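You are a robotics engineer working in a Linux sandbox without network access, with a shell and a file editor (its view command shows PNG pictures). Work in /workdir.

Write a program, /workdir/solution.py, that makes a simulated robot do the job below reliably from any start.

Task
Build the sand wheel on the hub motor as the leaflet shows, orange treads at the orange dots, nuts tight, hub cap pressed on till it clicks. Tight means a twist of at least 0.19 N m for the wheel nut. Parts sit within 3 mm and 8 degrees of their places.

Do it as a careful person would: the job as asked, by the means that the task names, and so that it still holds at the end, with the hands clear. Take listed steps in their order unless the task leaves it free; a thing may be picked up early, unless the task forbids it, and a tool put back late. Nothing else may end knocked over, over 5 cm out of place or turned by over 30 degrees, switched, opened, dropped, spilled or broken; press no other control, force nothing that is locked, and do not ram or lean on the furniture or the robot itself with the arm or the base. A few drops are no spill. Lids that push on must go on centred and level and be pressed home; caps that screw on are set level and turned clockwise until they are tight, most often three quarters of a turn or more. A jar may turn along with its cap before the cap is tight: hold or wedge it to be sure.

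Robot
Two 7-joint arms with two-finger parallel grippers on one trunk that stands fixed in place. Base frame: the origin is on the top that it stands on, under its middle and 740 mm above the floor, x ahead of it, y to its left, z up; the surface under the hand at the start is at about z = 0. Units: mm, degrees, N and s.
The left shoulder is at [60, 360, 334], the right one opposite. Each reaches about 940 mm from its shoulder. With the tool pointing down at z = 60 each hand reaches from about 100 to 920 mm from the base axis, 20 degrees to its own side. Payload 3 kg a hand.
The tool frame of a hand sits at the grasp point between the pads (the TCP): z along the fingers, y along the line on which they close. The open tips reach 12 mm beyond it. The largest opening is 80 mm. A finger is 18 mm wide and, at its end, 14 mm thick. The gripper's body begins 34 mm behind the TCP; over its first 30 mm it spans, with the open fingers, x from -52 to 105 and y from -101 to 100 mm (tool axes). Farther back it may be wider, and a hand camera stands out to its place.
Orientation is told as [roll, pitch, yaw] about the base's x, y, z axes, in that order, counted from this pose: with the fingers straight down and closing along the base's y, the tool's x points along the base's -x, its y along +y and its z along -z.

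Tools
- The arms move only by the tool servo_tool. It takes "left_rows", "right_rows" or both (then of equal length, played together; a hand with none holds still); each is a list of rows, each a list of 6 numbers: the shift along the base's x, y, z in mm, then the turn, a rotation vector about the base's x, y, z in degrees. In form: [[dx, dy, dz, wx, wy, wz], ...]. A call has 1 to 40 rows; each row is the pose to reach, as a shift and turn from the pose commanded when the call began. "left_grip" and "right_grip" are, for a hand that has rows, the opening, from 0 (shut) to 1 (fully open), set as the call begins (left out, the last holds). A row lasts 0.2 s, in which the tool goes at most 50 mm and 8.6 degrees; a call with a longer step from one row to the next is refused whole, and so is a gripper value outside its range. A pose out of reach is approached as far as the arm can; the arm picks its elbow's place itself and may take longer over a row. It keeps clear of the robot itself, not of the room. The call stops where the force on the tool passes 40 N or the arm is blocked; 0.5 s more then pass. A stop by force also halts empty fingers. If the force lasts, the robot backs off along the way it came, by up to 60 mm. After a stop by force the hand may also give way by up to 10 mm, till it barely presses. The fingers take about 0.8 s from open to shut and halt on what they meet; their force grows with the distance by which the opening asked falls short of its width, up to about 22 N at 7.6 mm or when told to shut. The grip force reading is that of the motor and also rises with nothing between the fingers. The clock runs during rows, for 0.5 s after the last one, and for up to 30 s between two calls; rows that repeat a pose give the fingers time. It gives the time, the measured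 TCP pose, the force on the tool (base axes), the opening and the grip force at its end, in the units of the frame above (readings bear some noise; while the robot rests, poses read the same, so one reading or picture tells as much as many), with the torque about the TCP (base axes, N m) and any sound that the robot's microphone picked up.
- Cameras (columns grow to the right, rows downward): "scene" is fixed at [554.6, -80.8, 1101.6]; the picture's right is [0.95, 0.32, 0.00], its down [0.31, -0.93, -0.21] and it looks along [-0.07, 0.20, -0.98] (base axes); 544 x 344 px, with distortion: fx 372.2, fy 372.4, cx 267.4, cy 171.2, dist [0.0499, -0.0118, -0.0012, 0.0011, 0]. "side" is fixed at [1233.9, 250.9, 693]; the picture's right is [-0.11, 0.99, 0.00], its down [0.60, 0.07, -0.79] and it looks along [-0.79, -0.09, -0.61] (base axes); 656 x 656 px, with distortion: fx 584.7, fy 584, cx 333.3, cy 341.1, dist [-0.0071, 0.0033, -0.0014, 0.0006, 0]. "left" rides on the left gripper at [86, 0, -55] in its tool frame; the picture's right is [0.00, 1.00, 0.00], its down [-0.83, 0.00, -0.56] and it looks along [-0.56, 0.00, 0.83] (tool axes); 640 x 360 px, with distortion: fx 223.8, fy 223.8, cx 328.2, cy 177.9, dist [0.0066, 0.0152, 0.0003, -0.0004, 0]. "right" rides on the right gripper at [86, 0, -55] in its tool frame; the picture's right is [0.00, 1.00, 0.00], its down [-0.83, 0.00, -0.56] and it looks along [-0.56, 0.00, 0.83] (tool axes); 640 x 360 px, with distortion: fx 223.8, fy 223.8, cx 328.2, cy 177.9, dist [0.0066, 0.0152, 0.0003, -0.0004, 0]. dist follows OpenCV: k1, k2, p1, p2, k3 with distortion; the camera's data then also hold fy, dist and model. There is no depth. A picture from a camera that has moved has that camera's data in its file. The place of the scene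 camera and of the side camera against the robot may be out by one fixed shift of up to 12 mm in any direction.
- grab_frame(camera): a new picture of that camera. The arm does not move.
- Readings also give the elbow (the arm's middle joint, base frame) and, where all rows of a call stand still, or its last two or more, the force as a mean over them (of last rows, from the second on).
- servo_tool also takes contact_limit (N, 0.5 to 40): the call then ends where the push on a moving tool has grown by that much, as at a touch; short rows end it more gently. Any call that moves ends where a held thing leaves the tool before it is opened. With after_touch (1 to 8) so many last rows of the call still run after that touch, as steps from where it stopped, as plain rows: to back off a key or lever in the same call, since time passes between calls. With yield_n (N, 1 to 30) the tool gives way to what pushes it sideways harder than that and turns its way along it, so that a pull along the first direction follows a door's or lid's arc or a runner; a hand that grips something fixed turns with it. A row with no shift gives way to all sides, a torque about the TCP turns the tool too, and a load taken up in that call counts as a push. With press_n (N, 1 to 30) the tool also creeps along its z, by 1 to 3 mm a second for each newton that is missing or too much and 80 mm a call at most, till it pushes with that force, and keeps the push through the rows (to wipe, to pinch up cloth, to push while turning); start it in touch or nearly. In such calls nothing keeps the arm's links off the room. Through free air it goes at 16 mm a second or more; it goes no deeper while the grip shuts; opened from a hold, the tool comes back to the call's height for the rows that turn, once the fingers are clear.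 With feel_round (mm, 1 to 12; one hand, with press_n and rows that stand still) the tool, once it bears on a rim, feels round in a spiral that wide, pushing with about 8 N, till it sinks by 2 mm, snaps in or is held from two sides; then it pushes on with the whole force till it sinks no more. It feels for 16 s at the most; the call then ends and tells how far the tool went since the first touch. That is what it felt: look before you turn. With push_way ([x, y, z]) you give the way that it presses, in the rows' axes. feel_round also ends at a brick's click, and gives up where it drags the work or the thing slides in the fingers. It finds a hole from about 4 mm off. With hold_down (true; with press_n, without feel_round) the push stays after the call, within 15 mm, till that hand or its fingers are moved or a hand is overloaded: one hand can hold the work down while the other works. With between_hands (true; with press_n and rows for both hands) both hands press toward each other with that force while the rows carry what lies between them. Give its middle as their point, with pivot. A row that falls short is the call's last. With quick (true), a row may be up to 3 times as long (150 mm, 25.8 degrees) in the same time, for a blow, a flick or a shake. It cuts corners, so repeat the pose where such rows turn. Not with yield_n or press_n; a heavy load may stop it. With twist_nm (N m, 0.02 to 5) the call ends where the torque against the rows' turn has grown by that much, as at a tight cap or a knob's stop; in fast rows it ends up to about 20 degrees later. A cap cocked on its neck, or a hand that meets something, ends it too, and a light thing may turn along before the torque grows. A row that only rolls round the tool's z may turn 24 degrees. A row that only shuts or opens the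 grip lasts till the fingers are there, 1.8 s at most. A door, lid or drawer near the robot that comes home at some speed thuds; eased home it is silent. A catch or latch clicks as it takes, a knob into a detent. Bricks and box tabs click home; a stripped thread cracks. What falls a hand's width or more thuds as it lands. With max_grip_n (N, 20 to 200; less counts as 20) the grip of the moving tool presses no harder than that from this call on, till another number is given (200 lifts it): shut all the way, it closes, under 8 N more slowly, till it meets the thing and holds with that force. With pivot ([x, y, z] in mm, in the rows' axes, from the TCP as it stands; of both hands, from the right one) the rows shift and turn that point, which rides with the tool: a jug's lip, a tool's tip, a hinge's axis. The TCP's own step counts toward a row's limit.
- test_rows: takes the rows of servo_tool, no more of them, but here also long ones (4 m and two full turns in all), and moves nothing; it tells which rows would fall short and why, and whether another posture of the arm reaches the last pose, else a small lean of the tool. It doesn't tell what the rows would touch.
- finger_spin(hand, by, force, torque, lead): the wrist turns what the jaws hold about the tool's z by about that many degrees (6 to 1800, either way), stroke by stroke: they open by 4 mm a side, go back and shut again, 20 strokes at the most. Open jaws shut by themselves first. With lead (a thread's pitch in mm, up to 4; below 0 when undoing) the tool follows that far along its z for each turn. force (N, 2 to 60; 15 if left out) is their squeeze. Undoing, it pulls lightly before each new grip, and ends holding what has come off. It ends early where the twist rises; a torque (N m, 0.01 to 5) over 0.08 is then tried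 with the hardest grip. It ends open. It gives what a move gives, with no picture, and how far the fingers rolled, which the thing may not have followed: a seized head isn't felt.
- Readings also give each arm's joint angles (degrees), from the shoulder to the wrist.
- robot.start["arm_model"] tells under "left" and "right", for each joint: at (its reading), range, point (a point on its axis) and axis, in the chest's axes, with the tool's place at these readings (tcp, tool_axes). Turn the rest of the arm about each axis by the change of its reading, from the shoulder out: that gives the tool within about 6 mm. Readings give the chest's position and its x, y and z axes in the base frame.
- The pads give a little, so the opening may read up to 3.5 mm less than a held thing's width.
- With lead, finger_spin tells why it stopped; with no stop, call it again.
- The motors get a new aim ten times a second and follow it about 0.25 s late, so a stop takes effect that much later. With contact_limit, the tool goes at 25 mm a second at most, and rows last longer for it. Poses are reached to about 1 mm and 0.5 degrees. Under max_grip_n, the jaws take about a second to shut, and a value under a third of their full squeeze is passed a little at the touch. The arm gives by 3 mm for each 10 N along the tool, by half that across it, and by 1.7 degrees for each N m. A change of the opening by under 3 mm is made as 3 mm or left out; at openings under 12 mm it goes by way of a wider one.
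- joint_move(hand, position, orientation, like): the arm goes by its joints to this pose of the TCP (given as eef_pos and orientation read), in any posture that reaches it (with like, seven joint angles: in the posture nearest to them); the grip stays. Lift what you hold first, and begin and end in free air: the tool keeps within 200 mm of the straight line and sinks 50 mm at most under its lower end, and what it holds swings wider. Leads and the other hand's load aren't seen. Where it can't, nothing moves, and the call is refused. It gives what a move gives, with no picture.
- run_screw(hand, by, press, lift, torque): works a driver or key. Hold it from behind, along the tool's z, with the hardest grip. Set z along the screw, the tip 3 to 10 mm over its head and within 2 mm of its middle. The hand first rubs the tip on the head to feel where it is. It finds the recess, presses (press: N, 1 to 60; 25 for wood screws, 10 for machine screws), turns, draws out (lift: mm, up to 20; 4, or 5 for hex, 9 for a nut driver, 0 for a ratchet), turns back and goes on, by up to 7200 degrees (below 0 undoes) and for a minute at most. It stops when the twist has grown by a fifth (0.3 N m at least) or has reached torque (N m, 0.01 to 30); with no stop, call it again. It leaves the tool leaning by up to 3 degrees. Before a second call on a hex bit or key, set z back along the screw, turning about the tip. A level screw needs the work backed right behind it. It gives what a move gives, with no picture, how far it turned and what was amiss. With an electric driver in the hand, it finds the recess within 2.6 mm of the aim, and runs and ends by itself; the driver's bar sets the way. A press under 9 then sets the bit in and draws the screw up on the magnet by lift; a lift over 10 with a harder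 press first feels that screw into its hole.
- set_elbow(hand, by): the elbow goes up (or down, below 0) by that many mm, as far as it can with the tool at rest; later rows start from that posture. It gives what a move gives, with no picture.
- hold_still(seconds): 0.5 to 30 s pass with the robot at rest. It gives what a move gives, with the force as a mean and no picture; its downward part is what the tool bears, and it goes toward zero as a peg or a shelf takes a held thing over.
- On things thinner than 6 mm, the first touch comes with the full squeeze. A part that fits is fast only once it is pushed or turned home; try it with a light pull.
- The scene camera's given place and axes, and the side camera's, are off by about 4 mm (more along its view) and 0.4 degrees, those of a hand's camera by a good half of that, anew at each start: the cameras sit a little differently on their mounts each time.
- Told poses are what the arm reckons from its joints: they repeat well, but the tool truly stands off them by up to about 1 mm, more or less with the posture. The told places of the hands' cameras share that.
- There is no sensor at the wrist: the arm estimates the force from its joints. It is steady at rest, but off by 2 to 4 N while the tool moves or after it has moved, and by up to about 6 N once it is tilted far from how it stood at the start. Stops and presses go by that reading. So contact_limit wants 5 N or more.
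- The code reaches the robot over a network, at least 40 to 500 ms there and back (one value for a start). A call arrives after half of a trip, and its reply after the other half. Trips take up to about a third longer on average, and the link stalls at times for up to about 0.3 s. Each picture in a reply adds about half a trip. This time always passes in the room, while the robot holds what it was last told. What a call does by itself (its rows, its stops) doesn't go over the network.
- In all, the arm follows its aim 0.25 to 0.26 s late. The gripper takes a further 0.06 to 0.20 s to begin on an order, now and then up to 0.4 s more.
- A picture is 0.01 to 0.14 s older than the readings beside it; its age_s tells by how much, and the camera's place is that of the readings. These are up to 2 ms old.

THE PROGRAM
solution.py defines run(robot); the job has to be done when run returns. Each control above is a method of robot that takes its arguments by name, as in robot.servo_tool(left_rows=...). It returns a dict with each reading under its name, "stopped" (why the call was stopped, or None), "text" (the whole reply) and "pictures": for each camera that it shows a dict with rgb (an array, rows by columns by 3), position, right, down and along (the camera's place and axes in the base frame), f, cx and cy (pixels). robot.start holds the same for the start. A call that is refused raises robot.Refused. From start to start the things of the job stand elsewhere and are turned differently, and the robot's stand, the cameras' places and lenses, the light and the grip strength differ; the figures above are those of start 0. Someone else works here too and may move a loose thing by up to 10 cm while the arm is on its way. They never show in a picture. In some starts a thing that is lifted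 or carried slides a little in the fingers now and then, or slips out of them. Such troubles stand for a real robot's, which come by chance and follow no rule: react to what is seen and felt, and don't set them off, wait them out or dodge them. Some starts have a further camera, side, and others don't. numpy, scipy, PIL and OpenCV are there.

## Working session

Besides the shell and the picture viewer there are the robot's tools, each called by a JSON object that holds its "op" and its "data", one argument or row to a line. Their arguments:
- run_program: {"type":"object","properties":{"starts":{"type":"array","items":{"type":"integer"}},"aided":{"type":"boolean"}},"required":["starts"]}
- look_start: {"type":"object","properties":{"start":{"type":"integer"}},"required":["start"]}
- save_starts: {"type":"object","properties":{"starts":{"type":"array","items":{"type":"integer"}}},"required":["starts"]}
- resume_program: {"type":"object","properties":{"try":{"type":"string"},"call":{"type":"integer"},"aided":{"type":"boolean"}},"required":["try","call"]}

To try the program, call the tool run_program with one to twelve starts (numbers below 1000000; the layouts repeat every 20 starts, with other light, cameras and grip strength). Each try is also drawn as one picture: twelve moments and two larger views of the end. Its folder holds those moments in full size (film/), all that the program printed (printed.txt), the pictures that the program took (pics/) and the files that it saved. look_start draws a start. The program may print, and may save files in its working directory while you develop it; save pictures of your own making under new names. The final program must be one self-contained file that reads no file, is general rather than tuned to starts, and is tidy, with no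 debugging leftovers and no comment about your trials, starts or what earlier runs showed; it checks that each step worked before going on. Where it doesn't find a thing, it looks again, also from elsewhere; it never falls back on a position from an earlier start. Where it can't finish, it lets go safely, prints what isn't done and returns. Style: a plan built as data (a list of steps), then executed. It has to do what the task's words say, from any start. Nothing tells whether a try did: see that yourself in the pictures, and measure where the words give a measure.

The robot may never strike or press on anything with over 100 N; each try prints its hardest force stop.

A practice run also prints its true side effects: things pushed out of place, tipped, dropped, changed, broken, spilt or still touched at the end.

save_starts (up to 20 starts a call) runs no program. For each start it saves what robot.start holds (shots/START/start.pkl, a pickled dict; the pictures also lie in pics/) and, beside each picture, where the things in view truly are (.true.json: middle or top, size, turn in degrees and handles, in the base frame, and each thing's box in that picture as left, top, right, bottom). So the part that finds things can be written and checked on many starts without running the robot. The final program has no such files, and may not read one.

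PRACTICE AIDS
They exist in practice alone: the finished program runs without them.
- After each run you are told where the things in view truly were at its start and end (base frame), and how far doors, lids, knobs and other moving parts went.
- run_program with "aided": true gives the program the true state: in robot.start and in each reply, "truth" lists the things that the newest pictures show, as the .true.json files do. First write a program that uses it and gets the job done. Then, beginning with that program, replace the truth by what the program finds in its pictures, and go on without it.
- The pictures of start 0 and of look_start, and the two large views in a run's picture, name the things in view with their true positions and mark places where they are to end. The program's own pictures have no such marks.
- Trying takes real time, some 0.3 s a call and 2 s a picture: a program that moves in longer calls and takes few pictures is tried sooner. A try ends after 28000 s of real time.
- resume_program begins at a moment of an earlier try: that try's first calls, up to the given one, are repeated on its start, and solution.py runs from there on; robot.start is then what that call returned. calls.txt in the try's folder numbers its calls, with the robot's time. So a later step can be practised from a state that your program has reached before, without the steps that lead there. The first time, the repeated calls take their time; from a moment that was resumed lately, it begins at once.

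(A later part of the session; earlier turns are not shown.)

```bash
cd /workdir; mkdir -p dev view; python3 -c "
import json,glob,pickle,os
import numpy as np
for s in range(20):
    th={}
    for f in sorted(glob.glob(f'shots/{s}/pics/*.true.json')):
        for t in json.load(open(f))['things']:
            th[(t['name'],tuple(t['centre']))]=t
    st=pickle.load(open(f'shots/{s}/start.pkl','rb'))
    print('START',s,list(st['pictures']),st['left_eef_pos'],st['right_eef_pos'], st['chest position'], st['pictures']['scene']['position'],st['pictures']['scene']['f'],st['pictures']['scene']['rgb'].shape, st['pictures']['left']['f'], st['pictures']['left']['rgb'].shape)
    for k in sorted(th):
        t=th[k]; print('   ',t['name'],t['centre'],t['size'],t['yaw'],t['tilt'],t['foot_top_z'])
" | head -400
```

```text
START 0 ['scene', 'right', 'left', 'side'] [538.2, 297.0, 296.9] [554.7, -73.9, 340.0] [-0.0, 0.0, 334.0] [ 554.6  -80.8 1101.6] 372.2 (344, 544, 3) 223.8 (360, 640, 3)
    black tread [130.0, 89.0, 41.0] [28.0, 52.0, 58.0] 90.0 0 [13.0, 70.0]
    black tread [296.0, 89.0, 41.0] [28.0, 52.0, 58.0] 90.0 0 [13.0, 70.0]
    black tread [604.0, 89.0, 41.0] [28.0, 52.0, 58.0] 90.0 0 [13.0, 70.0]
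    black tread [668.0, 245.0, 29.0] [28.0, 52.0, 58.0] 127.0 0 [0.0, 58.0]
    black tread [770.0, 90.0, 41.0] [28.0, 52.0, 58.0] 90.0 0 [13.0, 70.0]
    black tread [806.0, 165.0, 40.0] [28.0, 52.0, 58.0] -171.0 0 [11.0, 69.0]
    hub cap [80.0, 209.0, 12.0] [33.0, 33.0, 24.0] 163.0 0 [0.0, 24.0]
    hub motor [450.0, 10.0, 71.0] [130.0, 130.0, 120.0] -180.0 0 [11.0, 131.0]
    orange tread [213.0, 89.0, 41.0] [28.0, 52.0, 58.0] 90.0 0 [13.0, 70.0]
    orange tread [528.0, 149.0, 40.0] [28.0, 52.0, 58.0] -65.0 0 [11.0, 69.0]
    orange tread [687.0, 90.0, 41.0] [28.0, 52.0, 58.0] 90.0 0 [13.0, 70.0]
    outer rim [188.0, -38.0, 23.0] [164.0, 164.0, 23.0] 165.0 0 [11.0, 34.0]
    slotted rim [712.0, -38.0, 25.0] [164.0, 164.0, 28.0] -160.0 0 [11.0, 39.0]
    wheel nut [164.0, 154.0, 23.0] [25.0, 25.0, 24.0] -145.0 0 [11.0, 35.0]
    wheel nut [257.0, 186.0, 23.0] [25.0, 25.0, 24.0] -176.0 0 [11.0, 35.0]
    wheel nut [308.0, 241.0, 12.0] [25.0, 25.0, 24.0] 136.0 0 [0.0, 24.0]
START 1 ['scene', 'right', 'left', 'side'] [507.7, 296.7, 293.0] [638.6, -119.6, 347.5] [-0.0, 0.1, 333.8] [ 411.9  293.8 1102.6] 414.4 (344, 544, 3) 223.8 (360, 640, 3)
    black tread [130.0, 89.0, 41.0] [28.0, 52.0, 58.0] 90.0 0 [13.0, 70.0]
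    black tread [296.0, 89.0, 41.0] [28.0, 52.0, 58.0] 90.0 0 [13.0, 70.0]
    black tread [604.0, 89.0, 41.0] [28.0, 52.0, 58.0] 90.0 0 [13.0, 70.0]
    black tread [721.0, 206.0, 18.0] [28.0, 52.0, 58.0] -114.0 105 [-10.0, 46.0]
    black tread [770.0, 89.0, 41.0] [28.0, 52.0, 58.0] 90.0 0 [13.0, 70.0]
    black tread [776.0, 241.0, 14.0] [28.0, 52.0, 58.0] -99.0 90 [0.0, 28.0]
    hub cap [53.0, 194.0, 12.0] [33.0, 33.0, 24.0] -111.0 0 [0.0, 24.0]
    orange tread [213.0, 89.0, 41.0] [28.0, 52.0, 58.0] 90.0 0 [13.0, 70.0]
    orange tread [570.0, 239.0, 14.0] [28.0, 52.0, 58.0] -14.0 90 [0.0, 28.0]
    orange tread [687.0, 89.0, 41.0] [28.0, 52.0, 58.0] 90.0 0 [13.0, 70.0]
    outer rim [188.0, -38.0, 23.0] [164.0, 164.0, 23.0] 165.0 0 [11.0, 34.0]
    slotted rim [699.0, -35.0, 25.0] [164.0, 164.0, 28.0] -81.0 0 [11.0, 39.0]
    wheel leaflet [412.0, -258.0, 133.0] [420.0, 193.0, 265.0] -175.0 0 [0.0, 265.0]
    wheel nut [208.0, 221.0, 12.0] [25.0, 25.0, 24.0] 131.0 0 [0.0, 24.0]
    wheel nut [230.0, 130.0, 23.0] [25.0, 25.0, 24.0] -92.0 0 [11.0, 35.0]
    wheel nut [278.0, 203.0, 12.0] [25.0, 25.0, 24.0] 50.0 0 [0.0, 24.0]
START 2 ['scene', 'right', 'left', 'side'] [454.5, 297.3, 300.4] [509.7, -90.7, 339.1] [-0.0, -0.2, 334.2] [ 217.3  408.  1432.6] 457.2 (344, 544, 3) 223.8 (360, 640, 3)
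    black tread [130.0, 89.0, 41.0] [28.0, 52.0, 58.0] 90.0 0 [13.0, 70.0]
    black tread [296.0, 89.0, 41.0] [28.0, 52.0, 58.0] 90.0 0 [13.0, 70.0]
    black tread [552.0, 53.0, 40.0] [28.0, 52.0, 58.0] -160.0 0 [11.0, 69.0]
    black tread [698.0, 244.0, 24.0] [28.0, 52.0, 58.0] 9.0 90 [-5.0, 53.0]
    black tread [750.0, 235.0, 14.0] [28.0, 52.0, 58.0] 149.0 90 [0.0, 28.0]
    black tread [770.0, 90.0, 41.0] [28.0, 52.0, 58.0] 90.0 0 [13.0, 70.0]
    hub cap [71.0, 176.0, 12.0] [33.0, 33.0, 24.0] -40.0 0 [0.0, 24.0]
    hub motor [450.0, 10.0, 71.0] [130.0, 130.0, 120.0] -180.0 0 [11.0, 131.0]
    orange tread [213.0, 89.0, 41.0] [28.0, 52.0, 58.0] 90.0 0 [13.0, 70.0]
    orange tread [636.0, 175.0, 40.0] [28.0, 52.0, 58.0] -123.0 0 [11.0, 69.0]
    orange tread [687.0, 90.0, 41.0] [28.0, 52.0, 58.0] 90.0 0 [13.0, 70.0]
    outer rim [188.0, -38.0, 23.0] [164.0, 164.0, 23.0] 165.0 0 [11.0, 34.0]
    slotted rim [712.0, -38.0, 25.0] [164.0, 164.0, 28.0] -160.0 0 [11.0, 39.0]
    wheel nut [170.0, 143.0, 23.0] [25.0, 25.0, 24.0] 64.0 0 [11.0, 35.0]
    wheel nut [258.0, 249.0, 12.0] [25.0, 25.0, 24.0] -105.0 0 [0.0, 24.0]
    wheel nut [297.0, 174.0, 23.0] [25.0, 25.0, 24.0] 57.0 0 [11.0, 35.0]
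START 3 ['scene', 'right', 'left', 'side'] [594.9, 328.7, 368.1] [604.0, -91.1, 265.6] [-0.0, -0.0, 334.0] [ 193.5   46.5 1032.3] 358.0 (344, 544, 3) 223.8 (360, 640, 3)
    black tread [130.0, 89.0, 41.0] [28.0, 52.0, 58.0] 90.0 0 [13.0, 70.0]
    black tread [322.0, 43.0, 40.0] [28.0, 52.0, 58.0] 19.0 0 [11.0, 69.0]
    black tread [556.0, 39.0, 40.0] [28.0, 52.0, 58.0] -177.0 0 [11.0, 69.0]
    black tread [655.0, 225.0, 14.0] [28.0, 52.0, 58.0] -124.0 90 [0.0, 28.0]
    black tread [770.0, 89.0, 41.0] [28.0, 52.0, 58.0] 90.0 0 [13.0, 70.0]
    black tread [866.0, 189.0, 15.0] [28.0, 52.0, 58.0] 99.0 90 [0.0, 30.0]
    hub cap [138.0, 247.0, 12.0] [33.0, 33.0, 24.0] -103.0 180 [0.0, 24.0]
    hub motor [450.0, 10.0, 71.0] [130.0, 130.0, 120.0] 180.0 0 [11.0, 131.0]
    orange tread [213.0, 89.0, 41.0] [28.0, 52.0, 58.0] 90.0 0 [13.0, 70.0]
    orange tread [599.0, 212.0, 29.0] [28.0, 52.0, 58.0] 114.0 0 [0.0, 58.0]
    orange tread [687.0, 89.0, 41.0] [28.0, 52.0, 58.0] 90.0 0 [13.0, 70.0]
    outer rim [188.0, -38.0, 23.0] [164.0, 164.0, 23.0] 165.0 0 [11.0, 34.0]
    slotted rim [712.0, -38.0, 25.0] [164.0, 164.0, 28.0] -160.0 0 [11.0, 39.0]
    wheel nut [218.0, 252.0, 12.0] [25.0, 25.0, 24.0] 61.0 0 [0.0, 24.0]
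    wheel nut [277.0, 128.0, 23.0] [25.0, 25.0, 24.0] 157.0 0 [11.0, 35.0]
    wheel nut [302.0, 181.0, 23.0] [25.0, 25.0, 24.0] -135.0 0 [11.0, 35.0]
START 4 ['scene', 'right', 'left', 'side'] [598.9, 318.1, 325.1] [615.6, -104.1, 318.3] [-0.0, -0.0, 334.0] [ 515.9  -60.5 1094.6] 335.3 (344, 544, 3) 223.8 (360, 640, 3)
    black tread [130.0, 89.0, 41.0] [28.0, 52.0, 58.0] 90.0 0 [13.0, 70.0]
    black tread [296.0, 89.0, 41.0] [28.0, 52.0, 58.0] 90.0 0 [13.0, 70.0]
    black tread [554.0, 89.0, 40.0] [28.0, 52.0, 58.0] 32.0 0 [11.0, 69.0]
    black tread [707.0, 297.0, 14.0] [28.0, 52.0, 58.0] 91.0 90 [0.0, 28.0]
    black tread [770.0, 89.0, 41.0] [28.0, 52.0, 58.0] 90.0 0 [13.0, 70.0]
    black tread [789.0, 215.0, 16.0] [28.0, 52.0, 58.0] 89.0 93 [0.0, 32.0]
    hub cap [128.0, 208.0, 12.0] [33.0, 33.0, 24.0] 86.0 0 [0.0, 24.0]
    orange tread [213.0, 89.0, 41.0] [28.0, 52.0, 58.0] 90.0 0 [13.0, 70.0]
    orange tread [532.0, 233.0, 29.0] [28.0, 52.0, 58.0] -49.0 0 [0.0, 58.0]
    orange tread [687.0, 89.0, 41.0] [28.0, 52.0, 58.0] 90.0 0 [13.0, 70.0]
    outer rim [188.0, -38.0, 23.0] [164.0, 164.0, 23.0] 165.0 0 [11.0, 34.0]
    slotted rim [712.0, -38.0, 25.0] [164.0, 164.0, 28.0] -160.0 0 [11.0, 39.0]
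    wheel leaflet [466.0, -267.0, 133.0] [420.0, 193.0, 265.0] 179.0 0 [0.0, 265.0]
    wheel nut [186.0, 179.0, 23.0] [25.0, 25.0, 24.0] -78.0 0 [11.0, 35.0]
    wheel nut [230.0, 239.0, 12.0] [25.0, 25.0, 24.0] 90.0 180 [0.0, 24.0]
    wheel nut [298.0, 181.0, 23.0] [25.0, 25.0, 24.0] -148.0 0 [11.0, 35.0]
START 5 ['scene', 'right', 'left', 'side'] [576.8, 390.8, 288.4] [525.3, -171.4, 327.7] [0.1, 0.0, 334.1] [ 222.2  308.5 1139.1] 382.7 (344, 544, 3) 223.8 (360, 640, 3)
    black tread [130.0, 89.0, 41.0] [28.0, 52.0, 58.0] 90.0 0 [13.0, 70.0]
    black tread [296.0, 89.0, 41.0] [28.0, 52.0, 58.0] 90.0 0 [13.0, 70.0]
    black tread [604.0, 89.0, 41.0] [28.0, 52.0, 58.0] 90.0 0 [13.0, 70.0]
    black tread [618.0, 247.0, 14.0] [28.0, 52.0, 58.0] 96.0 90 [0.0, 28.0]
    black tread [765.0, 210.0, 29.0] [28.0, 52.0, 58.0] 90.0 0 [0.0, 58.0]
    black tread [770.0, 90.0, 41.0] [28.0, 52.0, 58.0] 90.0 0 [13.0, 70.0]
    hub cap [43.0, 138.0, 12.0] [33.0, 33.0, 24.0] -143.0 180 [0.0, 24.0]
    orange tread [213.0, 89.0, 41.0] [28.0, 52.0, 58.0] 90.0 0 [13.0, 70.0]
    orange tread [537.0, 246.0, 29.0] [28.0, 52.0, 58.0] -116.0 0 [0.0, 58.0]
    orange tread [682.0, 132.0, 32.0] [28.0, 52.0, 58.0] -94.0 69 [8.0, 56.0]
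    outer rim [188.0, -38.0, 23.0] [164.0, 164.0, 23.0] 165.0 0 [11.0, 34.0]
    slotted rim [763.0, -98.0, 25.0] [164.0, 164.0, 28.0] -5.0 0 [11.0, 39.0]
    wheel leaflet [437.0, -251.0, 133.0] [420.0, 193.0, 265.0] 180.0 0 [0.0, 265.0]
    wheel nut [202.0, 182.0, 23.0] [25.0, 25.0, 24.0] -46.0 0 [11.0, 35.0]
    wheel nut [253.0, 248.0, 12.0] [25.0, 25.0, 24.0] -115.0 0 [0.0, 24.0]
    wheel nut [315.0, 152.0, 23.0] [25.0, 25.0, 24.0] -180.0 0 [11.0, 35.0]
START 6 ['scene', 'right', 'left', 'side'] [536.9, 370.0, 300.0] [534.0, -129.5, 302.1] [-0.1, -0.1, 334.2] [ 145.1  259.  1082.3] 365.2 (344, 544, 3) 223.8 (360, 640, 3)
    black tread [130.0, 89.0, 41.0] [28.0, 52.0, 58.0] 90.0 0 [13.0, 70.0]
    black tread [296.0, 89.0, 41.0] [28.0, 52.0, 58.0] 90.0 0 [13.0, 70.0]
    black tread [571.0, 61.0, 40.0] [28.0, 52.0, 58.0] -157.0 0 [11.0, 69.0]
    black tread [671.0, 232.0, 14.0] [28.0, 52.0, 58.0] 180.0 90 [0.0, 28.0]
    black tread [770.0, 90.0, 41.0] [28.0, 52.0, 58.0] 90.0 0 [13.0, 70.0]
    black tread [807.0, 170.0, 40.0] [28.0, 52.0, 58.0] -170.0 0 [11.0, 69.0]
    hub cap [66.0, 125.0, 12.0] [33.0, 33.0, 24.0] -37.0 0 [0.0, 24.0]
    orange tread [213.0, 89.0, 41.0] [28.0, 52.0, 58.0] 90.0 0 [13.0, 70.0]
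    orange tread [618.0, 209.0, 29.0] [28.0, 52.0, 58.0] -135.0 3 [-1.0, 58.0]
    orange tread [687.0, 90.0, 41.0] [28.0, 52.0, 58.0] 90.0 0 [13.0, 70.0]
    outer rim [188.0, -38.0, 23.0] [164.0, 164.0, 23.0] 165.0 0 [11.0, 34.0]
    slotted rim [712.0, -38.0, 25.0] [164.0, 164.0, 28.0] -160.0 0 [11.0, 39.0]
    wheel leaflet [443.0, -269.0, 133.0] [420.0, 193.0, 265.0] -175.0 0 [0.0, 265.0]
    wheel nut [195.0, 226.0, 12.0] [25.0, 25.0, 24.0] 90.0 0 [0.0, 24.0]
    wheel nut [255.0, 152.0, 23.0] [25.0, 25.0, 24.0] -180.0 0 [11.0, 35.0]
    wheel nut [295.0, 140.0, 23.0] [25.0, 25.0, 24.0] -173.0 0 [11.0, 35.0]
START 7 ['scene', 'right', 'left', 'side'] [595.3, 332.9, 333.1] [638.7, -200.7, 310.8] [-0.1, 0.1, 333.8] [ 406.6   38.1 1123.9] 371.9 (344, 544, 3) 223.8 (360, 640, 3)
    black tread [130.0, 89.0, 41.0] [28.0, 52.0, 58.0] 90.0 0 [13.0, 70.0]
    black tread [296.0, 89.0, 41.0] [28.0, 52.0, 58.0] 90.0 0 [13.0, 70.0]
    black tread [537.0, 98.0, 25.0] [28.0, 52.0, 58.0] -168.0 90 [11.0, 39.0]
    black tread [682.0, 246.0, 14.0] [28.0, 52.0, 58.0] 134.0 90 [0.0, 28.0]
    black tread [734.0, 242.0, 14.0] [28.0, 52.0, 58.0] 15.0 90 [0.0, 28.0]
    black tread [770.0, 89.0, 41.0] [28.0, 52.0, 58.0] 90.0 0 [13.0, 70.0]
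    hub cap [73.0, 232.0, 12.0] [33.0, 33.0, 24.0] -172.0 0 [0.0, 24.0]
    orange tread [213.0, 89.0, 41.0] [28.0, 52.0, 58.0] 90.0 0 [13.0, 70.0]
    orange tread [479.0, 234.0, 14.0] [28.0, 52.0, 58.0] -95.0 90 [0.0, 28.0]
    orange tread [687.0, 89.0, 41.0] [28.0, 52.0, 58.0] 90.0 0 [13.0, 70.0]
    outer rim [188.0, -38.0, 23.0] [164.0, 164.0, 23.0] 165.0 0 [11.0, 34.0]
    slotted rim [712.0, -38.0, 25.0] [164.0, 164.0, 28.0] -160.0 0 [11.0, 39.0]
    wheel leaflet [464.0, -259.0, 133.0] [420.0, 193.0, 265.0] -175.0 0 [0.0, 265.0]
    wheel nut [221.0, 209.0, 12.0] [25.0, 25.0, 24.0] -51.0 0 [0.0, 24.0]
    wheel nut [260.0, 134.0, 23.0] [25.0, 25.0, 24.0] 166.0 0 [11.0, 35.0]
    wheel nut [315.0, 152.0, 23.0] [25.0, 25.0, 24.0] 180.0 0 [11.0, 35.0]
START 8 ['scene', 'right', 'left', 'side'] [569.0, 347.5, 364.9] [590.7, -144.4, 301.6] [0.1, 0.0, 333.8] [ 403.3  252.5 1088.1] 417.0 (344, 544, 3) 223.8 (360, 640, 3)
    black tread [130.0, 89.0, 41.0] [28.0, 52.0, 58.0] 90.0 0 [13.0, 70.0]
    black tread [296.0, 89.0, 41.0] [28.0, 52.0, 58.0] 90.0 0 [13.0, 70.0]
    black tread [570.0, 50.0, 40.0] [28.0, 52.0, 58.0] -118.0 0 [11.0, 69.0]
    black tread [660.0, 199.0, 33.0] [28.0, 52.0, 58.0] -40.0 55 [2.0, 63.0]
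    black tread [740.0, 208.0, 16.0] [28.0, 52.0, 58.0] -12.0 94 [-3.0, 34.0]
    black tread [770.0, 89.0, 41.0] [28.0, 52.0, 58.0] 90.0 0 [13.0, 70.0]
    hub cap [147.0, 204.0, 14.0] [33.0, 33.0, 24.0] 61.0 13 [-3.0, 31.0]
    orange tread [213.0, 89.0, 41.0] [28.0, 52.0, 58.0] 90.0 0 [13.0, 70.0]
    orange tread [621.0, 224.0, 18.0] [28.0, 52.0, 58.0] -104.0 104 [-10.0, 45.0]
    orange tread [687.0, 89.0, 41.0] [28.0, 52.0, 58.0] 90.0 0 [13.0, 70.0]
    outer rim [199.0, -38.0, 23.0] [164.0, 164.0, 23.0] -6.0 0 [11.0, 34.0]
    slotted rim [739.0, -32.0, 25.0] [164.0, 164.0, 28.0] 179.0 0 [11.0, 39.0]
    wheel leaflet [540.0, -268.0, 133.0] [420.0, 193.0, 265.0] -178.0 0 [0.0, 265.0]
    wheel nut [212.0, 206.0, 12.0] [25.0, 25.0, 24.0] -21.0 0 [0.0, 24.0]
    wheel nut [239.0, 159.0, 23.0] [25.0, 25.0, 24.0] -24.0 0 [11.0, 35.0]
    wheel nut [312.0, 235.0, 12.0] [25.0, 25.0, 24.0] -27.0 0 [0.0, 24.0]
START 9 ['scene', 'right', 'left', 'side'] [466.3, 273.3, 291.4] [556.2, -134.3, 311.2] [-0.1, 0.1, 333.9] [ 453.5   26.2 1131. ] 393.2 (344, 544, 3) 223.8 (360, 640, 3)
    black tread [130.0, 89.0, 41.0] [28.0, 52.0, 58.0] 90.0 0 [13.0, 70.0]
    black tread [296.0, 89.0, 41.0] [28.0, 52.0, 58.0] 90.0 0 [13.0, 70.0]
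    black tread [558.0, 57.0, 40.0] [28.0, 52.0, 58.0] 49.0 0 [11.0, 69.0]
    black tread [729.0, 115.0, 31.0] [28.0, 52.0, 58.0] 58.0 71 [9.0, 54.0]
    black tread [736.0, 239.0, 14.0] [28.0, 52.0, 58.0] -176.0 90 [0.0, 28.0]
    black tread [770.0, 89.0, 41.0] [28.0, 52.0, 58.0] 93.0 0 [13.0, 70.0]
    hub cap [42.0, 161.0, 12.0] [33.0, 33.0, 24.0] 150.0 0 [0.0, 24.0]
    orange tread [213.0, 89.0, 41.0] [28.0, 52.0, 58.0] 90.0 0 [13.0, 70.0]
    orange tread [575.0, 204.0, 16.0] [28.0, 52.0, 58.0] -58.0 93 [0.0, 32.0]
    orange tread [685.0, 88.0, 41.0] [28.0, 52.0, 58.0] 90.0 0 [13.0, 70.0]
    outer rim [188.0, -38.0, 23.0] [164.0, 164.0, 23.0] 165.0 0 [11.0, 34.0]
    slotted rim [731.0, -40.0, 25.0] [164.0, 164.0, 28.0] -93.0 0 [11.0, 39.0]
    wheel leaflet [426.0, -277.0, 133.0] [420.0, 193.0, 265.0] 177.0 0 [0.0, 265.0]
    wheel nut [218.0, 211.0, 12.0] [25.0, 25.0, 24.0] 70.0 0 [0.0, 24.0]
    wheel nut [277.0, 220.0, 12.0] [25.0, 25.0, 24.0] -68.0 0 [0.0, 24.0]
    wheel nut [315.0, 152.0, 23.0] [25.0, 25.0, 24.0] 180.0 0 [11.0, 35.0]
START 10 ['scene', 'right', 'left', 'side'] [579.9, 293.0, 277.6] [540.0, -183.6, 370.7] [-0.1, 0.0, 334.0] [ 138.9   30.4 1101.7] 372.0 (344, 544, 3) 223.8 (360, 640, 3)
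    black tread [130.0, 89.0, 41.0] [28.0, 52.0, 58.0] 90.0 0 [13.0, 70.0]
    black tread [296.0, 89.0, 41.0] [28.0, 52.0, 58.0] 90.0 0 [13.0, 70.0]
    black tread [559.0, 62.0, 40.0] [28.0, 52.0, 58.0] -56.0 0 [11.0, 69.0]
    black tread [650.0, 223.0, 29.0] [28.0, 52.0, 58.0] -62.0 0 [0.0, 58.0]
    black tread [770.0, 89.0, 41.0] [28.0, 52.0, 58.0] 90.0 0 [13.0, 70.0]
    black tread [808.0, 257.0, 14.0] [28.0, 52.0, 58.0] 101.0 90 [0.0, 28.0]
    hub cap [161.0, 236.0, 12.0] [33.0, 33.0, 24.0] -42.0 0 [0.0, 24.0]
    orange tread [213.0, 89.0, 41.0] [28.0, 52.0, 58.0] 90.0 0 [13.0, 70.0]
    orange tread [535.0, 165.0, 25.0] [28.0, 52.0, 58.0] -46.0 90 [11.0, 39.0]
    orange tread [687.0, 89.0, 41.0] [28.0, 52.0, 58.0] 90.0 0 [13.0, 70.0]
    outer rim [188.0, -38.0, 23.0] [164.0, 164.0, 23.0] 165.0 0 [11.0, 34.0]
    slotted rim [788.0, -101.0, 25.0] [164.0, 164.0, 28.0] -180.0 0 [11.0, 39.0]
    wheel leaflet [348.0, -248.0, 133.0] [420.0, 193.0, 265.0] 179.0 0 [0.0, 265.0]
    wheel nut [217.0, 214.0, 12.0] [25.0, 25.0, 24.0] 37.0 0 [0.0, 24.0]
    wheel nut [268.0, 149.0, 23.0] [25.0, 25.0, 24.0] 74.0 0 [11.0, 35.0]
    wheel nut [295.0, 235.0, 12.0] [25.0, 25.0, 24.0] 110.0 0 [0.0, 24.0]
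START 11 ['scene', 'right', 'left', 'side'] [478.1, 291.0, 283.0] [550.5, -86.3, 363.4] [-0.1, 0.1, 333.8] [ 968.2   76.5 1377.7] 441.9 (344, 544, 3) 223.8 (360, 640, 3)
    black tread [180.0, 89.0, 41.0] [28.0, 52.0, 58.0] 90.0 0 [13.0, 70.0]
    black tread [346.0, 89.0, 41.0] [28.0, 52.0, 58.0] 90.0 0 [13.0, 70.0]
    black tread [589.0, 74.0, 26.0] [28.0, 52.0, 58.0] 132.0 84 [6.0, 46.0]
    black tread [737.0, 155.0, 41.0] [28.0, 52.0, 58.0] 90.0 0 [13.0, 70.0]
    black tread [820.0, 89.0, 41.0] [28.0, 52.0, 58.0] 90.0 0 [13.0, 70.0]
    black tread [820.0, 155.0, 41.0] [28.0, 52.0, 58.0] 90.0 0 [13.0, 70.0]
    hub cap [127.0, 165.0, 14.0] [33.0, 33.0, 24.0] -35.0 14 [-3.0, 31.0]
    orange tread [263.0, 89.0, 41.0] [28.0, 52.0, 58.0] 90.0 0 [13.0, 70.0]
    orange tread [609.0, 247.0, 29.0] [28.0, 52.0, 58.0] -58.0 0 [0.0, 58.0]
    orange tread [737.0, 89.0, 41.0] [28.0, 52.0, 58.0] 90.0 0 [13.0, 70.0]
    outer rim [238.0, -38.0, 23.0] [164.0, 164.0, 23.0] 165.0 0 [11.0, 34.0]
    slotted rim [762.0, -38.0, 25.0] [164.0, 164.0, 28.0] -160.0 0 [11.0, 39.0]
    wheel leaflet [541.0, -270.0, 133.0] [420.0, 193.0, 265.0] -179.0 0 [0.0, 265.0]
    wheel nut [228.0, 238.0, 12.0] [25.0, 25.0, 24.0] 154.0 180 [0.0, 24.0]
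    wheel nut [307.0, 168.0, 23.0] [25.0, 25.0, 24.0] -101.0 0 [11.0, 35.0]
    wheel nut [361.0, 186.0, 23.0] [25.0, 25.0, 24.0] -51.0 0 [11.0, 35.0]
START 12 ['scene', 'right', 'left', 'side'] [530.7, 423.5, 281.2] [616.5, -128.1, 323.0] [0.2, 0.0, 333.9] [ 590.9  111.6 1140.4] 311.5 (344, 544, 3) 223.8 (360, 640, 3)
    black tread [130.0, 89.0, 41.0] [28.0, 52.0, 58.0] 90.0 0 [13.0, 70.0]
    black tread [296.0, 89.0, 41.0] [28.0, 52.0, 58.0] 90.0 0 [13.0, 70.0]
    black tread [604.0, 89.0, 41.0] [28.0, 52.0, 58.0] 90.0 0 [13.0, 70.0]
    black tread [637.0, 174.0, 40.0] [28.0, 52.0, 58.0] 160.0 0 [11.0, 69.0]
    black tread [770.0, 89.0, 41.0] [28.0, 52.0, 58.0] 90.0 0 [13.0, 70.0]
    black tread [810.0, 155.0, 40.0] [28.0, 52.0, 58.0] -3.0 0 [11.0, 69.0]
    hub cap [104.0, 214.0, 12.0] [33.0, 33.0, 24.0] 50.0 0 [0.0, 24.0]
    orange tread [213.0, 89.0, 41.0] [28.0, 52.0, 58.0] 90.0 0 [13.0, 70.0]
    orange tread [607.0, 252.0, 29.0] [28.0, 52.0, 58.0] 146.0 0 [0.0, 58.0]
    orange tread [687.0, 89.0, 41.0] [28.0, 52.0, 58.0] 90.0 0 [13.0, 70.0]
    outer rim [188.0, -38.0, 23.0] [164.0, 164.0, 23.0] 165.0 0 [11.0, 34.0]
    slotted rim [778.0, -87.0, 25.0] [164.0, 164.0, 28.0] -179.0 0 [11.0, 39.0]
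    wheel leaflet [426.0, -271.0, 133.0] [420.0, 193.0, 265.0] -177.0 0 [0.0, 265.0]
    wheel nut [171.0, 235.0, 12.0] [25.0, 25.0, 24.0] -100.0 0 [0.0, 24.0]
    wheel nut [270.0, 241.0, 12.0] [25.0, 25.0, 24.0] 24.0 0 [0.0, 24.0]
    wheel nut [304.0, 161.0, 23.0] [25.0, 25.0, 24.0] 118.0 0 [11.0, 35.0]
START 13 ['scene', 'right', 'left', 'side'] [575.9, 337.3, 359.0] [590.6, -164.6, 311.3] [0.0, 0.1, 334.2] [ 481.2  -54.9 1099.1] 351.7 (344, 544, 3) 223.8 (360, 640, 3)
    black tread [130.0, 89.0, 41.0] [28.0, 52.0, 58.0] 90.0 0 [13.0, 70.0]
    black tread [296.0, 89.0, 41.0] [28.0, 52.0, 58.0] 90.0 0 [13.0, 70.0]
    black tread [604.0, 89.0, 41.0] [28.0, 52.0, 58.0] 90.0 0 [13.0, 70.0]
    black tread [670.0, 209.0, 29.0] [28.0, 52.0, 58.0] -106.0 0 [0.0, 58.0]
    black tread [765.0, 248.0, 14.0] [28.0, 52.0, 58.0] 5.0 90 [0.0, 28.0]
    black tread [770.0, 89.0, 41.0] [28.0, 52.0, 58.0] 90.0 0 [13.0, 70.0]
    hub cap [109.0, 227.0, 12.0] [33.0, 33.0, 24.0] 102.0 0 [0.0, 24.0]
    orange tread [213.0, 89.0, 41.0] [28.0, 52.0, 58.0] 90.0 0 [13.0, 70.0]
    orange tread [532.0, 117.0, 40.0] [28.0, 52.0, 58.0] 140.0 0 [11.0, 69.0]
    orange tread [687.0, 89.0, 41.0] [28.0, 52.0, 58.0] 90.0 0 [13.0, 70.0]
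    outer rim [188.0, -38.0, 23.0] [164.0, 164.0, 23.0] 165.0 0 [11.0, 34.0]
    slotted rim [712.0, -38.0, 25.0] [164.0, 164.0, 28.0] -160.0 0 [11.0, 39.0]
    wheel leaflet [422.0, -275.0, 133.0] [420.0, 193.0, 265.0] -172.0 0 [0.0, 265.0]
    wheel nut [196.0, 188.0, 23.0] [25.0, 25.0, 24.0] -30.0 0 [11.0, 35.0]
    wheel nut [245.0, 252.0, 12.0] [25.0, 25.0, 24.0] -60.0 180 [0.0, 24.0]
    wheel nut [315.0, 241.0, 12.0] [25.0, 25.0, 24.0] -90.0 0 [0.0, 24.0]
START 14 ['scene', 'right', 'left', 'side'] [499.0, 315.7, 360.2] [527.6, -163.1, 284.6] [0.0, -0.1, 333.8] [ 698.8  243.5 1076.7] 332.9 (344, 544, 3) 223.8 (360, 640, 3)
    black tread [130.0, 89.0, 41.0] [28.0, 52.0, 58.0] 90.0 0 [13.0, 70.0]
    black tread [357.0, 75.0, 25.0] [28.0, 52.0, 58.0] 10.0 90 [11.0, 39.0]
    black tread [559.0, 70.0, 40.0] [28.0, 52.0, 58.0] -80.0 2 [10.0, 70.0]
    black tread [635.0, 125.0, 25.0] [28.0, 52.0, 58.0] -170.0 89 [10.0, 40.0]
    black tread [757.0, 214.0, 20.0] [28.0, 52.0, 58.0] 127.0 93 [-1.0, 41.0]
    black tread [770.0, 90.0, 41.0] [28.0, 52.0, 58.0] 90.0 0 [13.0, 70.0]
    hub cap [33.0, 172.0, 12.0] [33.0, 33.0, 24.0] -164.0 180 [0.0, 24.0]
    orange tread [213.0, 89.0, 41.0] [28.0, 52.0, 58.0] 90.0 0 [13.0, 70.0]
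    orange tread [542.0, 129.0, 25.0] [28.0, 52.0, 58.0] 173.0 90 [11.0, 39.0]
    orange tread [687.0, 90.0, 41.0] [28.0, 52.0, 58.0] 90.0 0 [13.0, 70.0]
    outer rim [188.0, -38.0, 23.0] [164.0, 164.0, 23.0] 165.0 0 [11.0, 34.0]
    slotted rim [712.0, -38.0, 25.0] [164.0, 164.0, 28.0] -160.0 0 [11.0, 39.0]
    wheel leaflet [468.0, -276.0, 133.0] [420.0, 193.0, 265.0] 171.0 0 [0.0, 265.0]
    wheel nut [213.0, 208.0, 12.0] [25.0, 25.0, 24.0] 174.0 0 [0.0, 24.0]
    wheel nut [292.0, 236.0, 12.0] [25.0, 25.0, 24.0] 91.0 0 [0.0, 24.0]
    wheel nut [315.0, 152.0, 23.0] [25.0, 25.0, 24.0] -180.0 0 [11.0, 35.0]
START 15 ['scene', 'right', 'left', 'side'] [480.8, 286.4, 276.3] [603.6, -136.9, 337.4] [0.1, 0.2, 333.9] [ 308.9   57.1 1125.6] 340.1 (344, 544, 3) 223.8 (360, 640, 3)
    black tread [130.0, 89.0, 41.0] [28.0, 52.0, 58.0] 90.0 0 [13.0, 70.0]
    black tread [352.0, 65.0, 25.0] [28.0, 52.0, 58.0] -146.0 90 [11.0, 39.0]
    black tread [604.0, 89.0, 41.0] [28.0, 52.0, 58.0] 90.0 0 [13.0, 70.0]
    black tread [731.0, 245.0, 14.0] [28.0, 52.0, 58.0] 70.0 90 [0.0, 28.0]
    black tread [775.0, 243.0, 24.0] [28.0, 52.0, 58.0] -179.0 90 [-5.0, 53.0]
    black tread [787.0, 113.0, 40.0] [28.0, 52.0, 58.0] -17.0 3 [10.0, 71.0]
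    hub cap [77.0, 180.0, 14.0] [33.0, 33.0, 24.0] 154.0 14 [-3.0, 31.0]
    orange tread [213.0, 89.0, 41.0] [28.0, 52.0, 58.0] 90.0 0 [13.0, 70.0]
    orange tread [630.0, 237.0, 29.0] [28.0, 52.0, 58.0] 92.0 0 [0.0, 58.0]
    orange tread [687.0, 90.0, 41.0] [28.0, 52.0, 58.0] 90.0 0 [13.0, 70.0]
    outer rim [188.0, -38.0, 23.0] [164.0, 164.0, 23.0] 165.0 0 [11.0, 34.0]
    slotted rim [712.0, -38.0, 25.0] [164.0, 164.0, 28.0] -160.0 0 [11.0, 39.0]
    wheel leaflet [387.0, -250.0, 133.0] [420.0, 193.0, 265.0] 177.0 0 [0.0, 265.0]
    wheel nut [195.0, 152.0, 23.0] [25.0, 25.0, 24.0] -180.0 0 [11.0, 35.0]
    wheel nut [240.0, 202.0, 12.0] [25.0, 25.0, 24.0] -85.0 0 [0.0, 24.0]
    wheel nut [310.0, 132.0, 23.0] [25.0, 25.0, 24.0] 97.0 0 [11.0, 35.0]
START 16 ['scene', 'right', 'left', 'side'] [481.7, 286.1, 279.9] [565.6, -169.1, 290.6] [-0.1, -0.1, 334.0] [ 653.    50.  1094.5] 294.2 (344, 544, 3) 223.8 (360, 640, 3)
    black tread [180.0, 89.0, 41.0] [28.0, 52.0, 58.0] 90.0 0 [13.0, 70.0]
    black tread [346.0, 89.0, 41.0] [28.0, 52.0, 58.0] 90.0 0 [13.0, 70.0]
    black tread [654.0, 89.0, 41.0] [28.0, 52.0, 58.0] 90.0 0 [13.0, 70.0]
    black tread [738.0, 189.0, 23.0] [28.0, 52.0, 58.0] -133.0 103 [-4.0, 50.0]
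    black tread [800.0, 248.0, 14.0] [28.0, 52.0, 58.0] -100.0 90 [0.0, 28.0]
    black tread [820.0, 89.0, 41.0] [28.0, 52.0, 58.0] 90.0 0 [13.0, 70.0]
    hub cap [169.0, 212.0, 12.0] [33.0, 33.0, 24.0] -172.0 0 [0.0, 24.0]
    orange tread [263.0, 89.0, 41.0] [28.0, 52.0, 58.0] 90.0 0 [13.0, 70.0]
    orange tread [680.0, 254.0, 14.0] [28.0, 52.0, 58.0] -150.0 90 [0.0, 28.0]
    orange tread [740.0, 131.0, 34.0] [28.0, 52.0, 58.0] -92.0 59 [7.0, 61.0]
    outer rim [238.0, -38.0, 23.0] [164.0, 164.0, 23.0] 165.0 0 [11.0, 34.0]
    slotted rim [762.0, -38.0, 25.0] [164.0, 164.0, 28.0] -160.0 0 [11.0, 39.0]
    wheel leaflet [501.0, -264.0, 133.0] [420.0, 193.0, 265.0] 177.0 0 [0.0, 265.0]
    wheel nut [270.0, 223.0, 12.0] [25.0, 25.0, 24.0] -65.0 0 [0.0, 24.0]
    wheel nut [318.0, 238.0, 12.0] [25.0, 25.0, 24.0] 11.0 0 [0.0, 24.0]
    wheel nut [349.0, 163.0, 23.0] [25.0, 25.0, 24.0] 172.0 0 [11.0, 35.0]
START 17 ['scene', 'right', 'left', 'side'] [540.5, 336.2, 367.1] [672.5, -155.7, 332.4] [0.1, 0.1, 334.1] [ 564.7  -14.6 1107.8] 333.7 (344, 544, 3) 223.8 (360, 640, 3)
    black tread [130.0, 89.0, 41.0] [28.0, 52.0, 58.0] 90.0 0 [13.0, 70.0]
    black tread [296.0, 89.0, 41.0] [28.0, 52.0, 58.0] 90.0 0 [13.0, 70.0]
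    black tread [556.0, 65.0, 40.0] [28.0, 52.0, 58.0] 137.0 0 [11.0, 69.0]
    black tread [663.0, 211.0, 29.0] [28.0, 52.0, 58.0] 69.0 0 [0.0, 58.0]
    black tread [770.0, 89.0, 41.0] [28.0, 52.0, 58.0] 90.0 0 [13.0, 70.0]
    black tread [799.0, 187.0, 40.0] [28.0, 52.0, 58.0] 103.0 0 [11.0, 69.0]
    hub cap [80.0, 235.0, 12.0] [33.0, 33.0, 24.0] 89.0 0 [0.0, 24.0]
    orange tread [213.0, 89.0, 41.0] [28.0, 52.0, 58.0] 90.0 0 [13.0, 70.0]
    orange tread [601.0, 230.0, 14.0] [28.0, 52.0, 58.0] 71.0 90 [0.0, 28.0]
    orange tread [687.0, 89.0, 41.0] [28.0, 52.0, 58.0] 90.0 0 [13.0, 70.0]
    outer rim [188.0, -38.0, 23.0] [164.0, 164.0, 23.0] 165.0 0 [11.0, 34.0]
    slotted rim [712.0, -38.0, 25.0] [164.0, 164.0, 28.0] -160.0 0 [11.0, 39.0]
    wheel leaflet [435.0, -274.0, 133.0] [420.0, 193.0, 265.0] 178.0 0 [0.0, 265.0]
    wheel nut [166.0, 250.0, 12.0] [25.0, 25.0, 24.0] 51.0 0 [0.0, 24.0]
    wheel nut [273.0, 216.0, 12.0] [25.0, 25.0, 24.0] -81.0 0 [0.0, 24.0]
    wheel nut [318.0, 178.0, 23.0] [25.0, 25.0, 24.0] -150.0 0 [11.0, 35.0]
START 18 ['scene', 'right', 'left', 'side'] [570.6, 336.9, 264.5] [566.1, -174.4, 346.6] [0.0, 0.1, 334.0] [ 220.1    2.1 1086.2] 407.9 (344, 544, 3) 223.8 (360, 640, 3)
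    black tread [130.0, 89.0, 41.0] [28.0, 52.0, 58.0] 90.0 0 [13.0, 70.0]
    black tread [352.0, 69.0, 25.0] [28.0, 52.0, 58.0] 21.0 90 [11.0, 39.0]
    black tread [568.0, 47.0, 40.0] [28.0, 52.0, 58.0] 90.0 0 [11.0, 69.0]
    black tread [624.0, 218.0, 14.0] [28.0, 52.0, 58.0] -131.0 90 [0.0, 29.0]
    black tread [716.0, 170.0, 31.0] [28.0, 52.0, 58.0] -118.0 79 [6.0, 55.0]
    black tread [770.0, 89.0, 41.0] [28.0, 52.0, 58.0] 90.0 0 [13.0, 70.0]
    hub cap [85.0, 203.0, 14.0] [33.0, 33.0, 24.0] -48.0 14 [-3.0, 31.0]
    orange tread [213.0, 89.0, 41.0] [28.0, 52.0, 58.0] 90.0 0 [13.0, 70.0]
    orange tread [506.0, 151.0, 40.0] [28.0, 52.0, 58.0] 110.0 0 [11.0, 69.0]
    orange tread [687.0, 89.0, 41.0] [28.0, 52.0, 58.0] 90.0 0 [13.0, 70.0]
    outer rim [188.0, -38.0, 23.0] [164.0, 164.0, 23.0] 165.0 0 [11.0, 34.0]
    slotted rim [712.0, -38.0, 25.0] [164.0, 164.0, 28.0] -160.0 0 [11.0, 39.0]
    wheel leaflet [414.0, -287.0, 133.0] [420.0, 193.0, 265.0] -180.0 0 [0.0, 265.0]
    wheel nut [157.0, 203.0, 12.0] [25.0, 25.0, 24.0] 11.0 0 [0.0, 24.0]
    wheel nut [299.0, 250.0, 12.0] [25.0, 25.0, 24.0] -136.0 0 [0.0, 24.0]
    wheel nut [315.0, 152.0, 23.0] [25.0, 25.0, 24.0] 180.0 0 [11.0, 35.0]
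START 19 ['scene', 'right', 'left', 'side'] [482.3, 338.5, 322.9] [553.4, -83.5, 332.3] [-0.1, -0.1, 334.0] [ 373.7  170.9 1123.9] 321.3 (344, 544, 3) 223.8 (360, 640, 3)
    black tread [130.0, 89.0, 41.0] [28.0, 52.0, 58.0] 90.0 0 [13.0, 70.0]
    black tread [296.0, 89.0, 41.0] [28.0, 52.0, 58.0] 90.0 0 [13.0, 70.0]
    black tread [604.0, 89.0, 41.0] [28.0, 52.0, 58.0] 90.0 0 [13.0, 70.0]
    black tread [660.0, 253.0, 14.0] [28.0, 52.0, 58.0] -18.0 90 [0.0, 28.0]
    black tread [772.0, 139.0, 32.0] [28.0, 52.0, 58.0] 157.0 80 [6.0, 58.0]
    black tread [782.0, 237.0, 24.0] [28.0, 52.0, 58.0] -140.0 90 [-5.0, 53.0]
    hub cap [83.0, 235.0, 12.0] [33.0, 33.0, 24.0] 159.0 0 [0.0, 24.0]
    hub motor [450.0, 10.0, 71.0] [130.0, 130.0, 120.0] -180.0 0 [11.0, 131.0]
    orange tread [213.0, 89.0, 41.0] [28.0, 52.0, 58.0] 90.0 0 [13.0, 70.0]
    orange tread [589.0, 277.0, 14.0] [28.0, 52.0, 58.0] 25.0 90 [0.0, 28.0]
    orange tread [687.0, 90.0, 41.0] [28.0, 52.0, 58.0] 90.0 0 [13.0, 70.0]
    outer rim [188.0, -38.0, 23.0] [164.0, 164.0, 23.0] 165.0 0 [11.0, 34.0]
    slotted rim [712.0, -38.0, 25.0] [164.0, 164.0, 28.0] -160.0 0 [11.0, 39.0]
    wheel nut [183.0, 230.0, 13.0] [25.0, 25.0, 24.0] 14.0 90 [-5.0, 30.0]
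    wheel nut [255.0, 152.0, 23.0] [25.0, 25.0, 24.0] -180.0 0 [11.0, 35.0]
    wheel nut [275.0, 224.0, 12.0] [25.0, 25.0, 24.0] -23.0 0 [0.0, 24.0]
```

```bash
cd /workdir; python3 -c "
import cv2,pickle,numpy as np
ims=[]
for s in range(20):
    st=pickle.load(open(f'shots/{s}/start.pkl','rb'))
    im=st['pictures']['scene']['rgb'][:,:,::-1]
    im=cv2.resize(im,(544,344)).copy()
    cv2.putText(im,str(s),(5,25),0,0.9,(0,255,255),2)
    ims.append(im)
cv2.imwrite('view/a.png',np.vstack([np.hstack(ims[i*3:i*3+3]) for i in range(3)]))
ims.append(ims[0]*0)
cv2.imwrite('view/b.png',np.vstack([np.hstack(ims[9+i*3:9+i*3+3]) for i in range(4)]))
"
```

```text
(no output)
```

View /workdir/view/a.png

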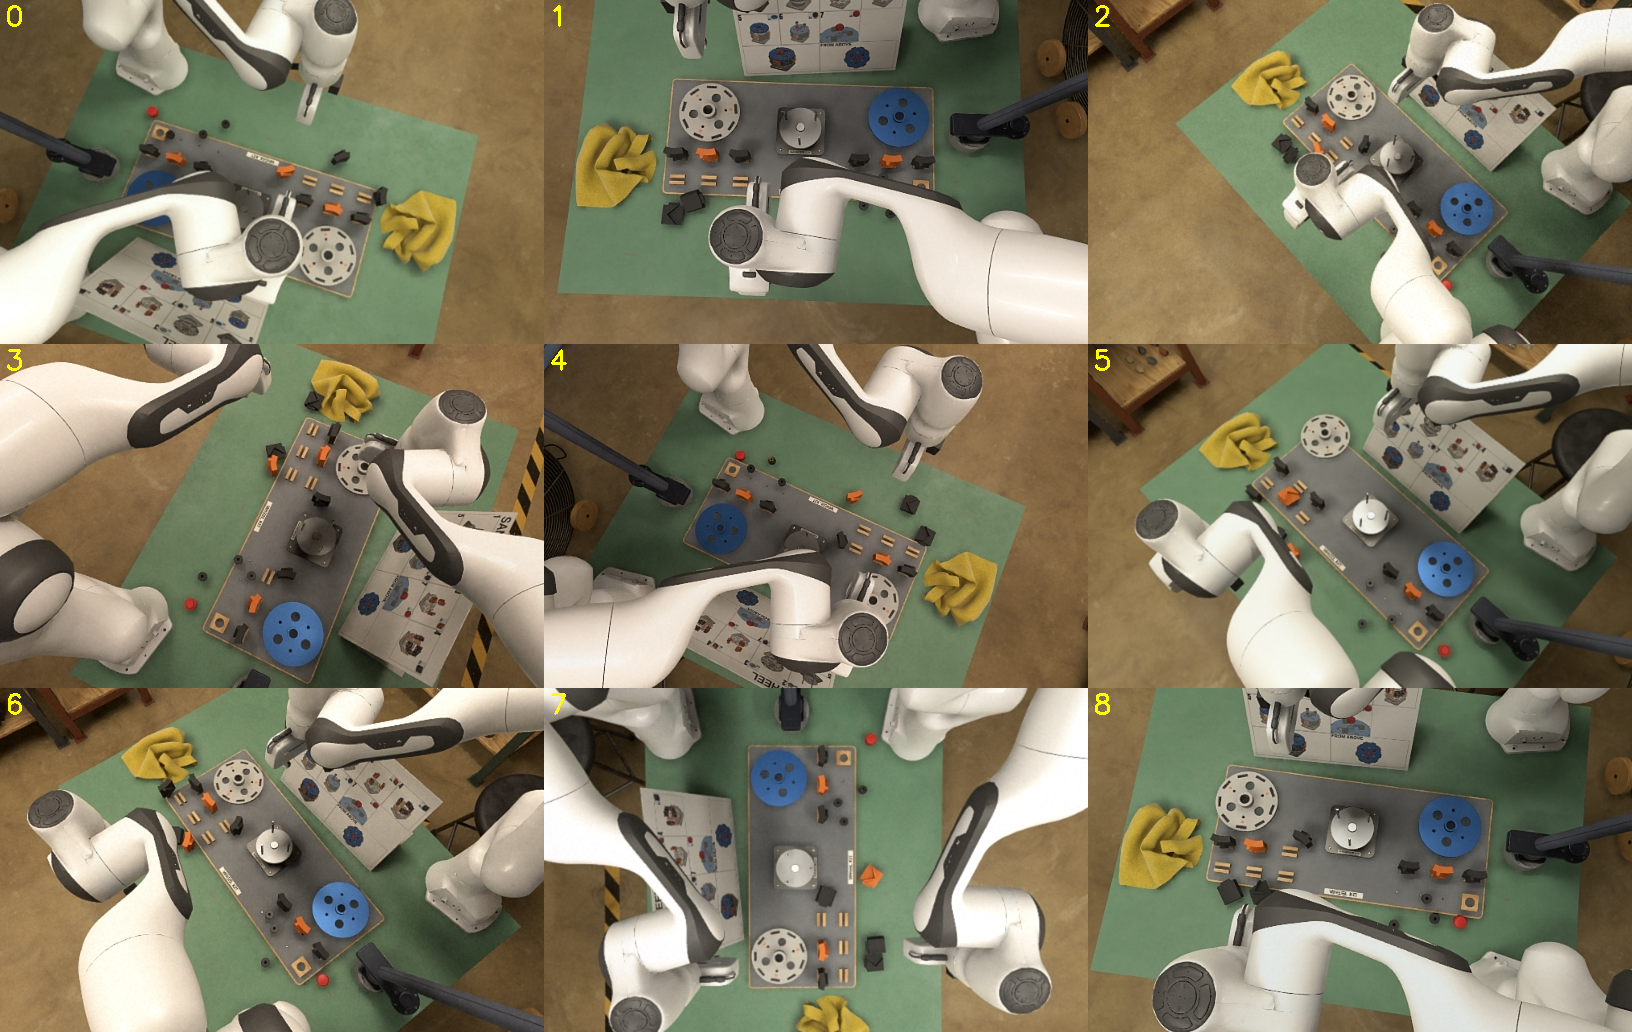

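{"op": "look_start", "data": {
  "start": 1
}}

```text
t: 0.0
left_eef_pos: [507.7, 296.7, 293.0]
left_orientation: [0.0, 0.0, 0.0]
left_ft_force: [0.0, 0.1, -0.1]
left_moment: [0.0, 0.0, 0.0]
left_finger_gap: 80.1
left_finger_force: 0.2
left_joint angles: [3.8, -13.7, 4.2, 139.9, 1.2, 53.7, 7.1]
left_elbow: [64.9, 353.9, 660.9]
right_eef_pos: [638.6, -119.6, 347.5]
right_orientation: [0.0, 0.0, 0.0]
right_ft_force: [0.0, 0.1, 0.0]
right_moment: [-0.01, 0.0, 0.0]
right_finger_gap: 80.1
right_finger_force: 0.1
right_joint angles: [18.7, 13.1, 4.3, 99.1, -1.0, 67.8, 23.3]
right_elbow: [201.9, -306.0, 622.9]
chest position: [-0.0, 0.1, 333.8]
chest axes: [[1.0, 0.0, 0.0], [0.0, 1.0, 0.0], [0.0, 0.0, 1.0]]
pictures: runs/002_start1/pics/000_scene.png, runs/002_start1/pics/000_right.png, runs/002_start1/pics/000_left.png, runs/002_start1/pics/000_side.png
```

```bash
cd /workdir; cat > dev/base.py <<'EOF'
import numpy as np, cv2, pickle, time, json
from scipy.spatial.transform import Rotation as Rot
R0=np.diag([-1.,1.,-1.])
def rpy2R(o): return Rot.from_euler('xyz',o,degrees=True).as_matrix()@R0
def R2rpy(R): return Rot.from_matrix(R@R0.T).as_euler('xyz',degrees=True)
def rotv(v): return Rot.from_rotvec(np.radians(v)).as_matrix()
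def unit(v): v=np.asarray(v,float); return v/np.linalg.norm(v)
CAM_P=np.array([86,0,-55.]); CAM_R=np.array([[0,1,0],[-0.8273,0,-0.5617],[-0.5617,0,0.8273]]).T
def cam_pose(pos,target,down):
    a=unit(np.array(target,float)-pos); d=unit(np.array(down,float)-a*np.dot(down,a)); r=np.cross(d,a)
    R=np.array([r,d,a]).T@CAM_R.T
    return np.array(pos,float)-R@CAM_P,R
class Bot:
    def __init__(s,robot):
        s.r=robot; s.last=robot.start; s.n=0
        s.cmd={h:s.pose(h) for h in('left','right')}
    def pose(s,h): return np.array(s.last[h+'_eef_pos'],float),rpy2R(s.last[h+'_orientation'])
    def move(s,h,p,R=None,step=40,astep=8,**kw):
        p0,Ra=s.cmd[h]; p=np.array(p,float); R=Ra if R is None else R
        w=np.degrees(Rot.from_matrix(R@Ra.T).as_rotvec()); d=p-p0
        n=int(max(1,np.ceil(np.linalg.norm(d)/step),np.ceil(np.linalg.norm(w)/astep)))
        rows=[list(np.r_[d,w]*(i+1)/n) for i in range(n)]
        if 'grip' in kw: kw[h+'_grip']=kw.pop('grip')
        s.last=s.r.servo_tool(**{h+'_rows':rows},**kw)
        s.cmd[h]=(p,R)
        pm,Rm=s.pose(h)
        e=np.linalg.norm(pm-p)
        if s.last['stopped'] or e>2: 
            print('move',h,p,'->',pm,s.last['stopped']); s.cmd[h]=(pm,Rm)
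        return s.last
    def snap(s,h,name):
        r=s.r.grab_frame(camera=h); pickle.dump(r,open(name+'.pkl','wb')); return r
EOF
cat > solution.py <<'EOF'
exec(open('/workdir/dev/base.py').read())
def run(robot):
    b=Bot(robot)
    t=time.time()
    r=b.move('right',[450,-520,450])
    print(r['text'],list(r['pictures']),time.time()-t)
    print([k for k in r])
    for i,x in enumerate([440,540,340]):
        for j,(z,dist) in enumerate([(130,260)] if i==0 else [(190,150),(90,150)]):
            yc=-274+ (133-z)*0.7
            n=unit([0,0.8,0.6])
            p,R=cam_pose(np.array([x,yc,z])+n*dist,[x,yc,z],[0,0,1])
            print(p,R2rpy(R))
            b.move('left',p+[0,0,0],R)
            r=b.snap('left',f'leaf{i}{j}')
            print(r['text'])
EOF
```

```text
(no output)
```

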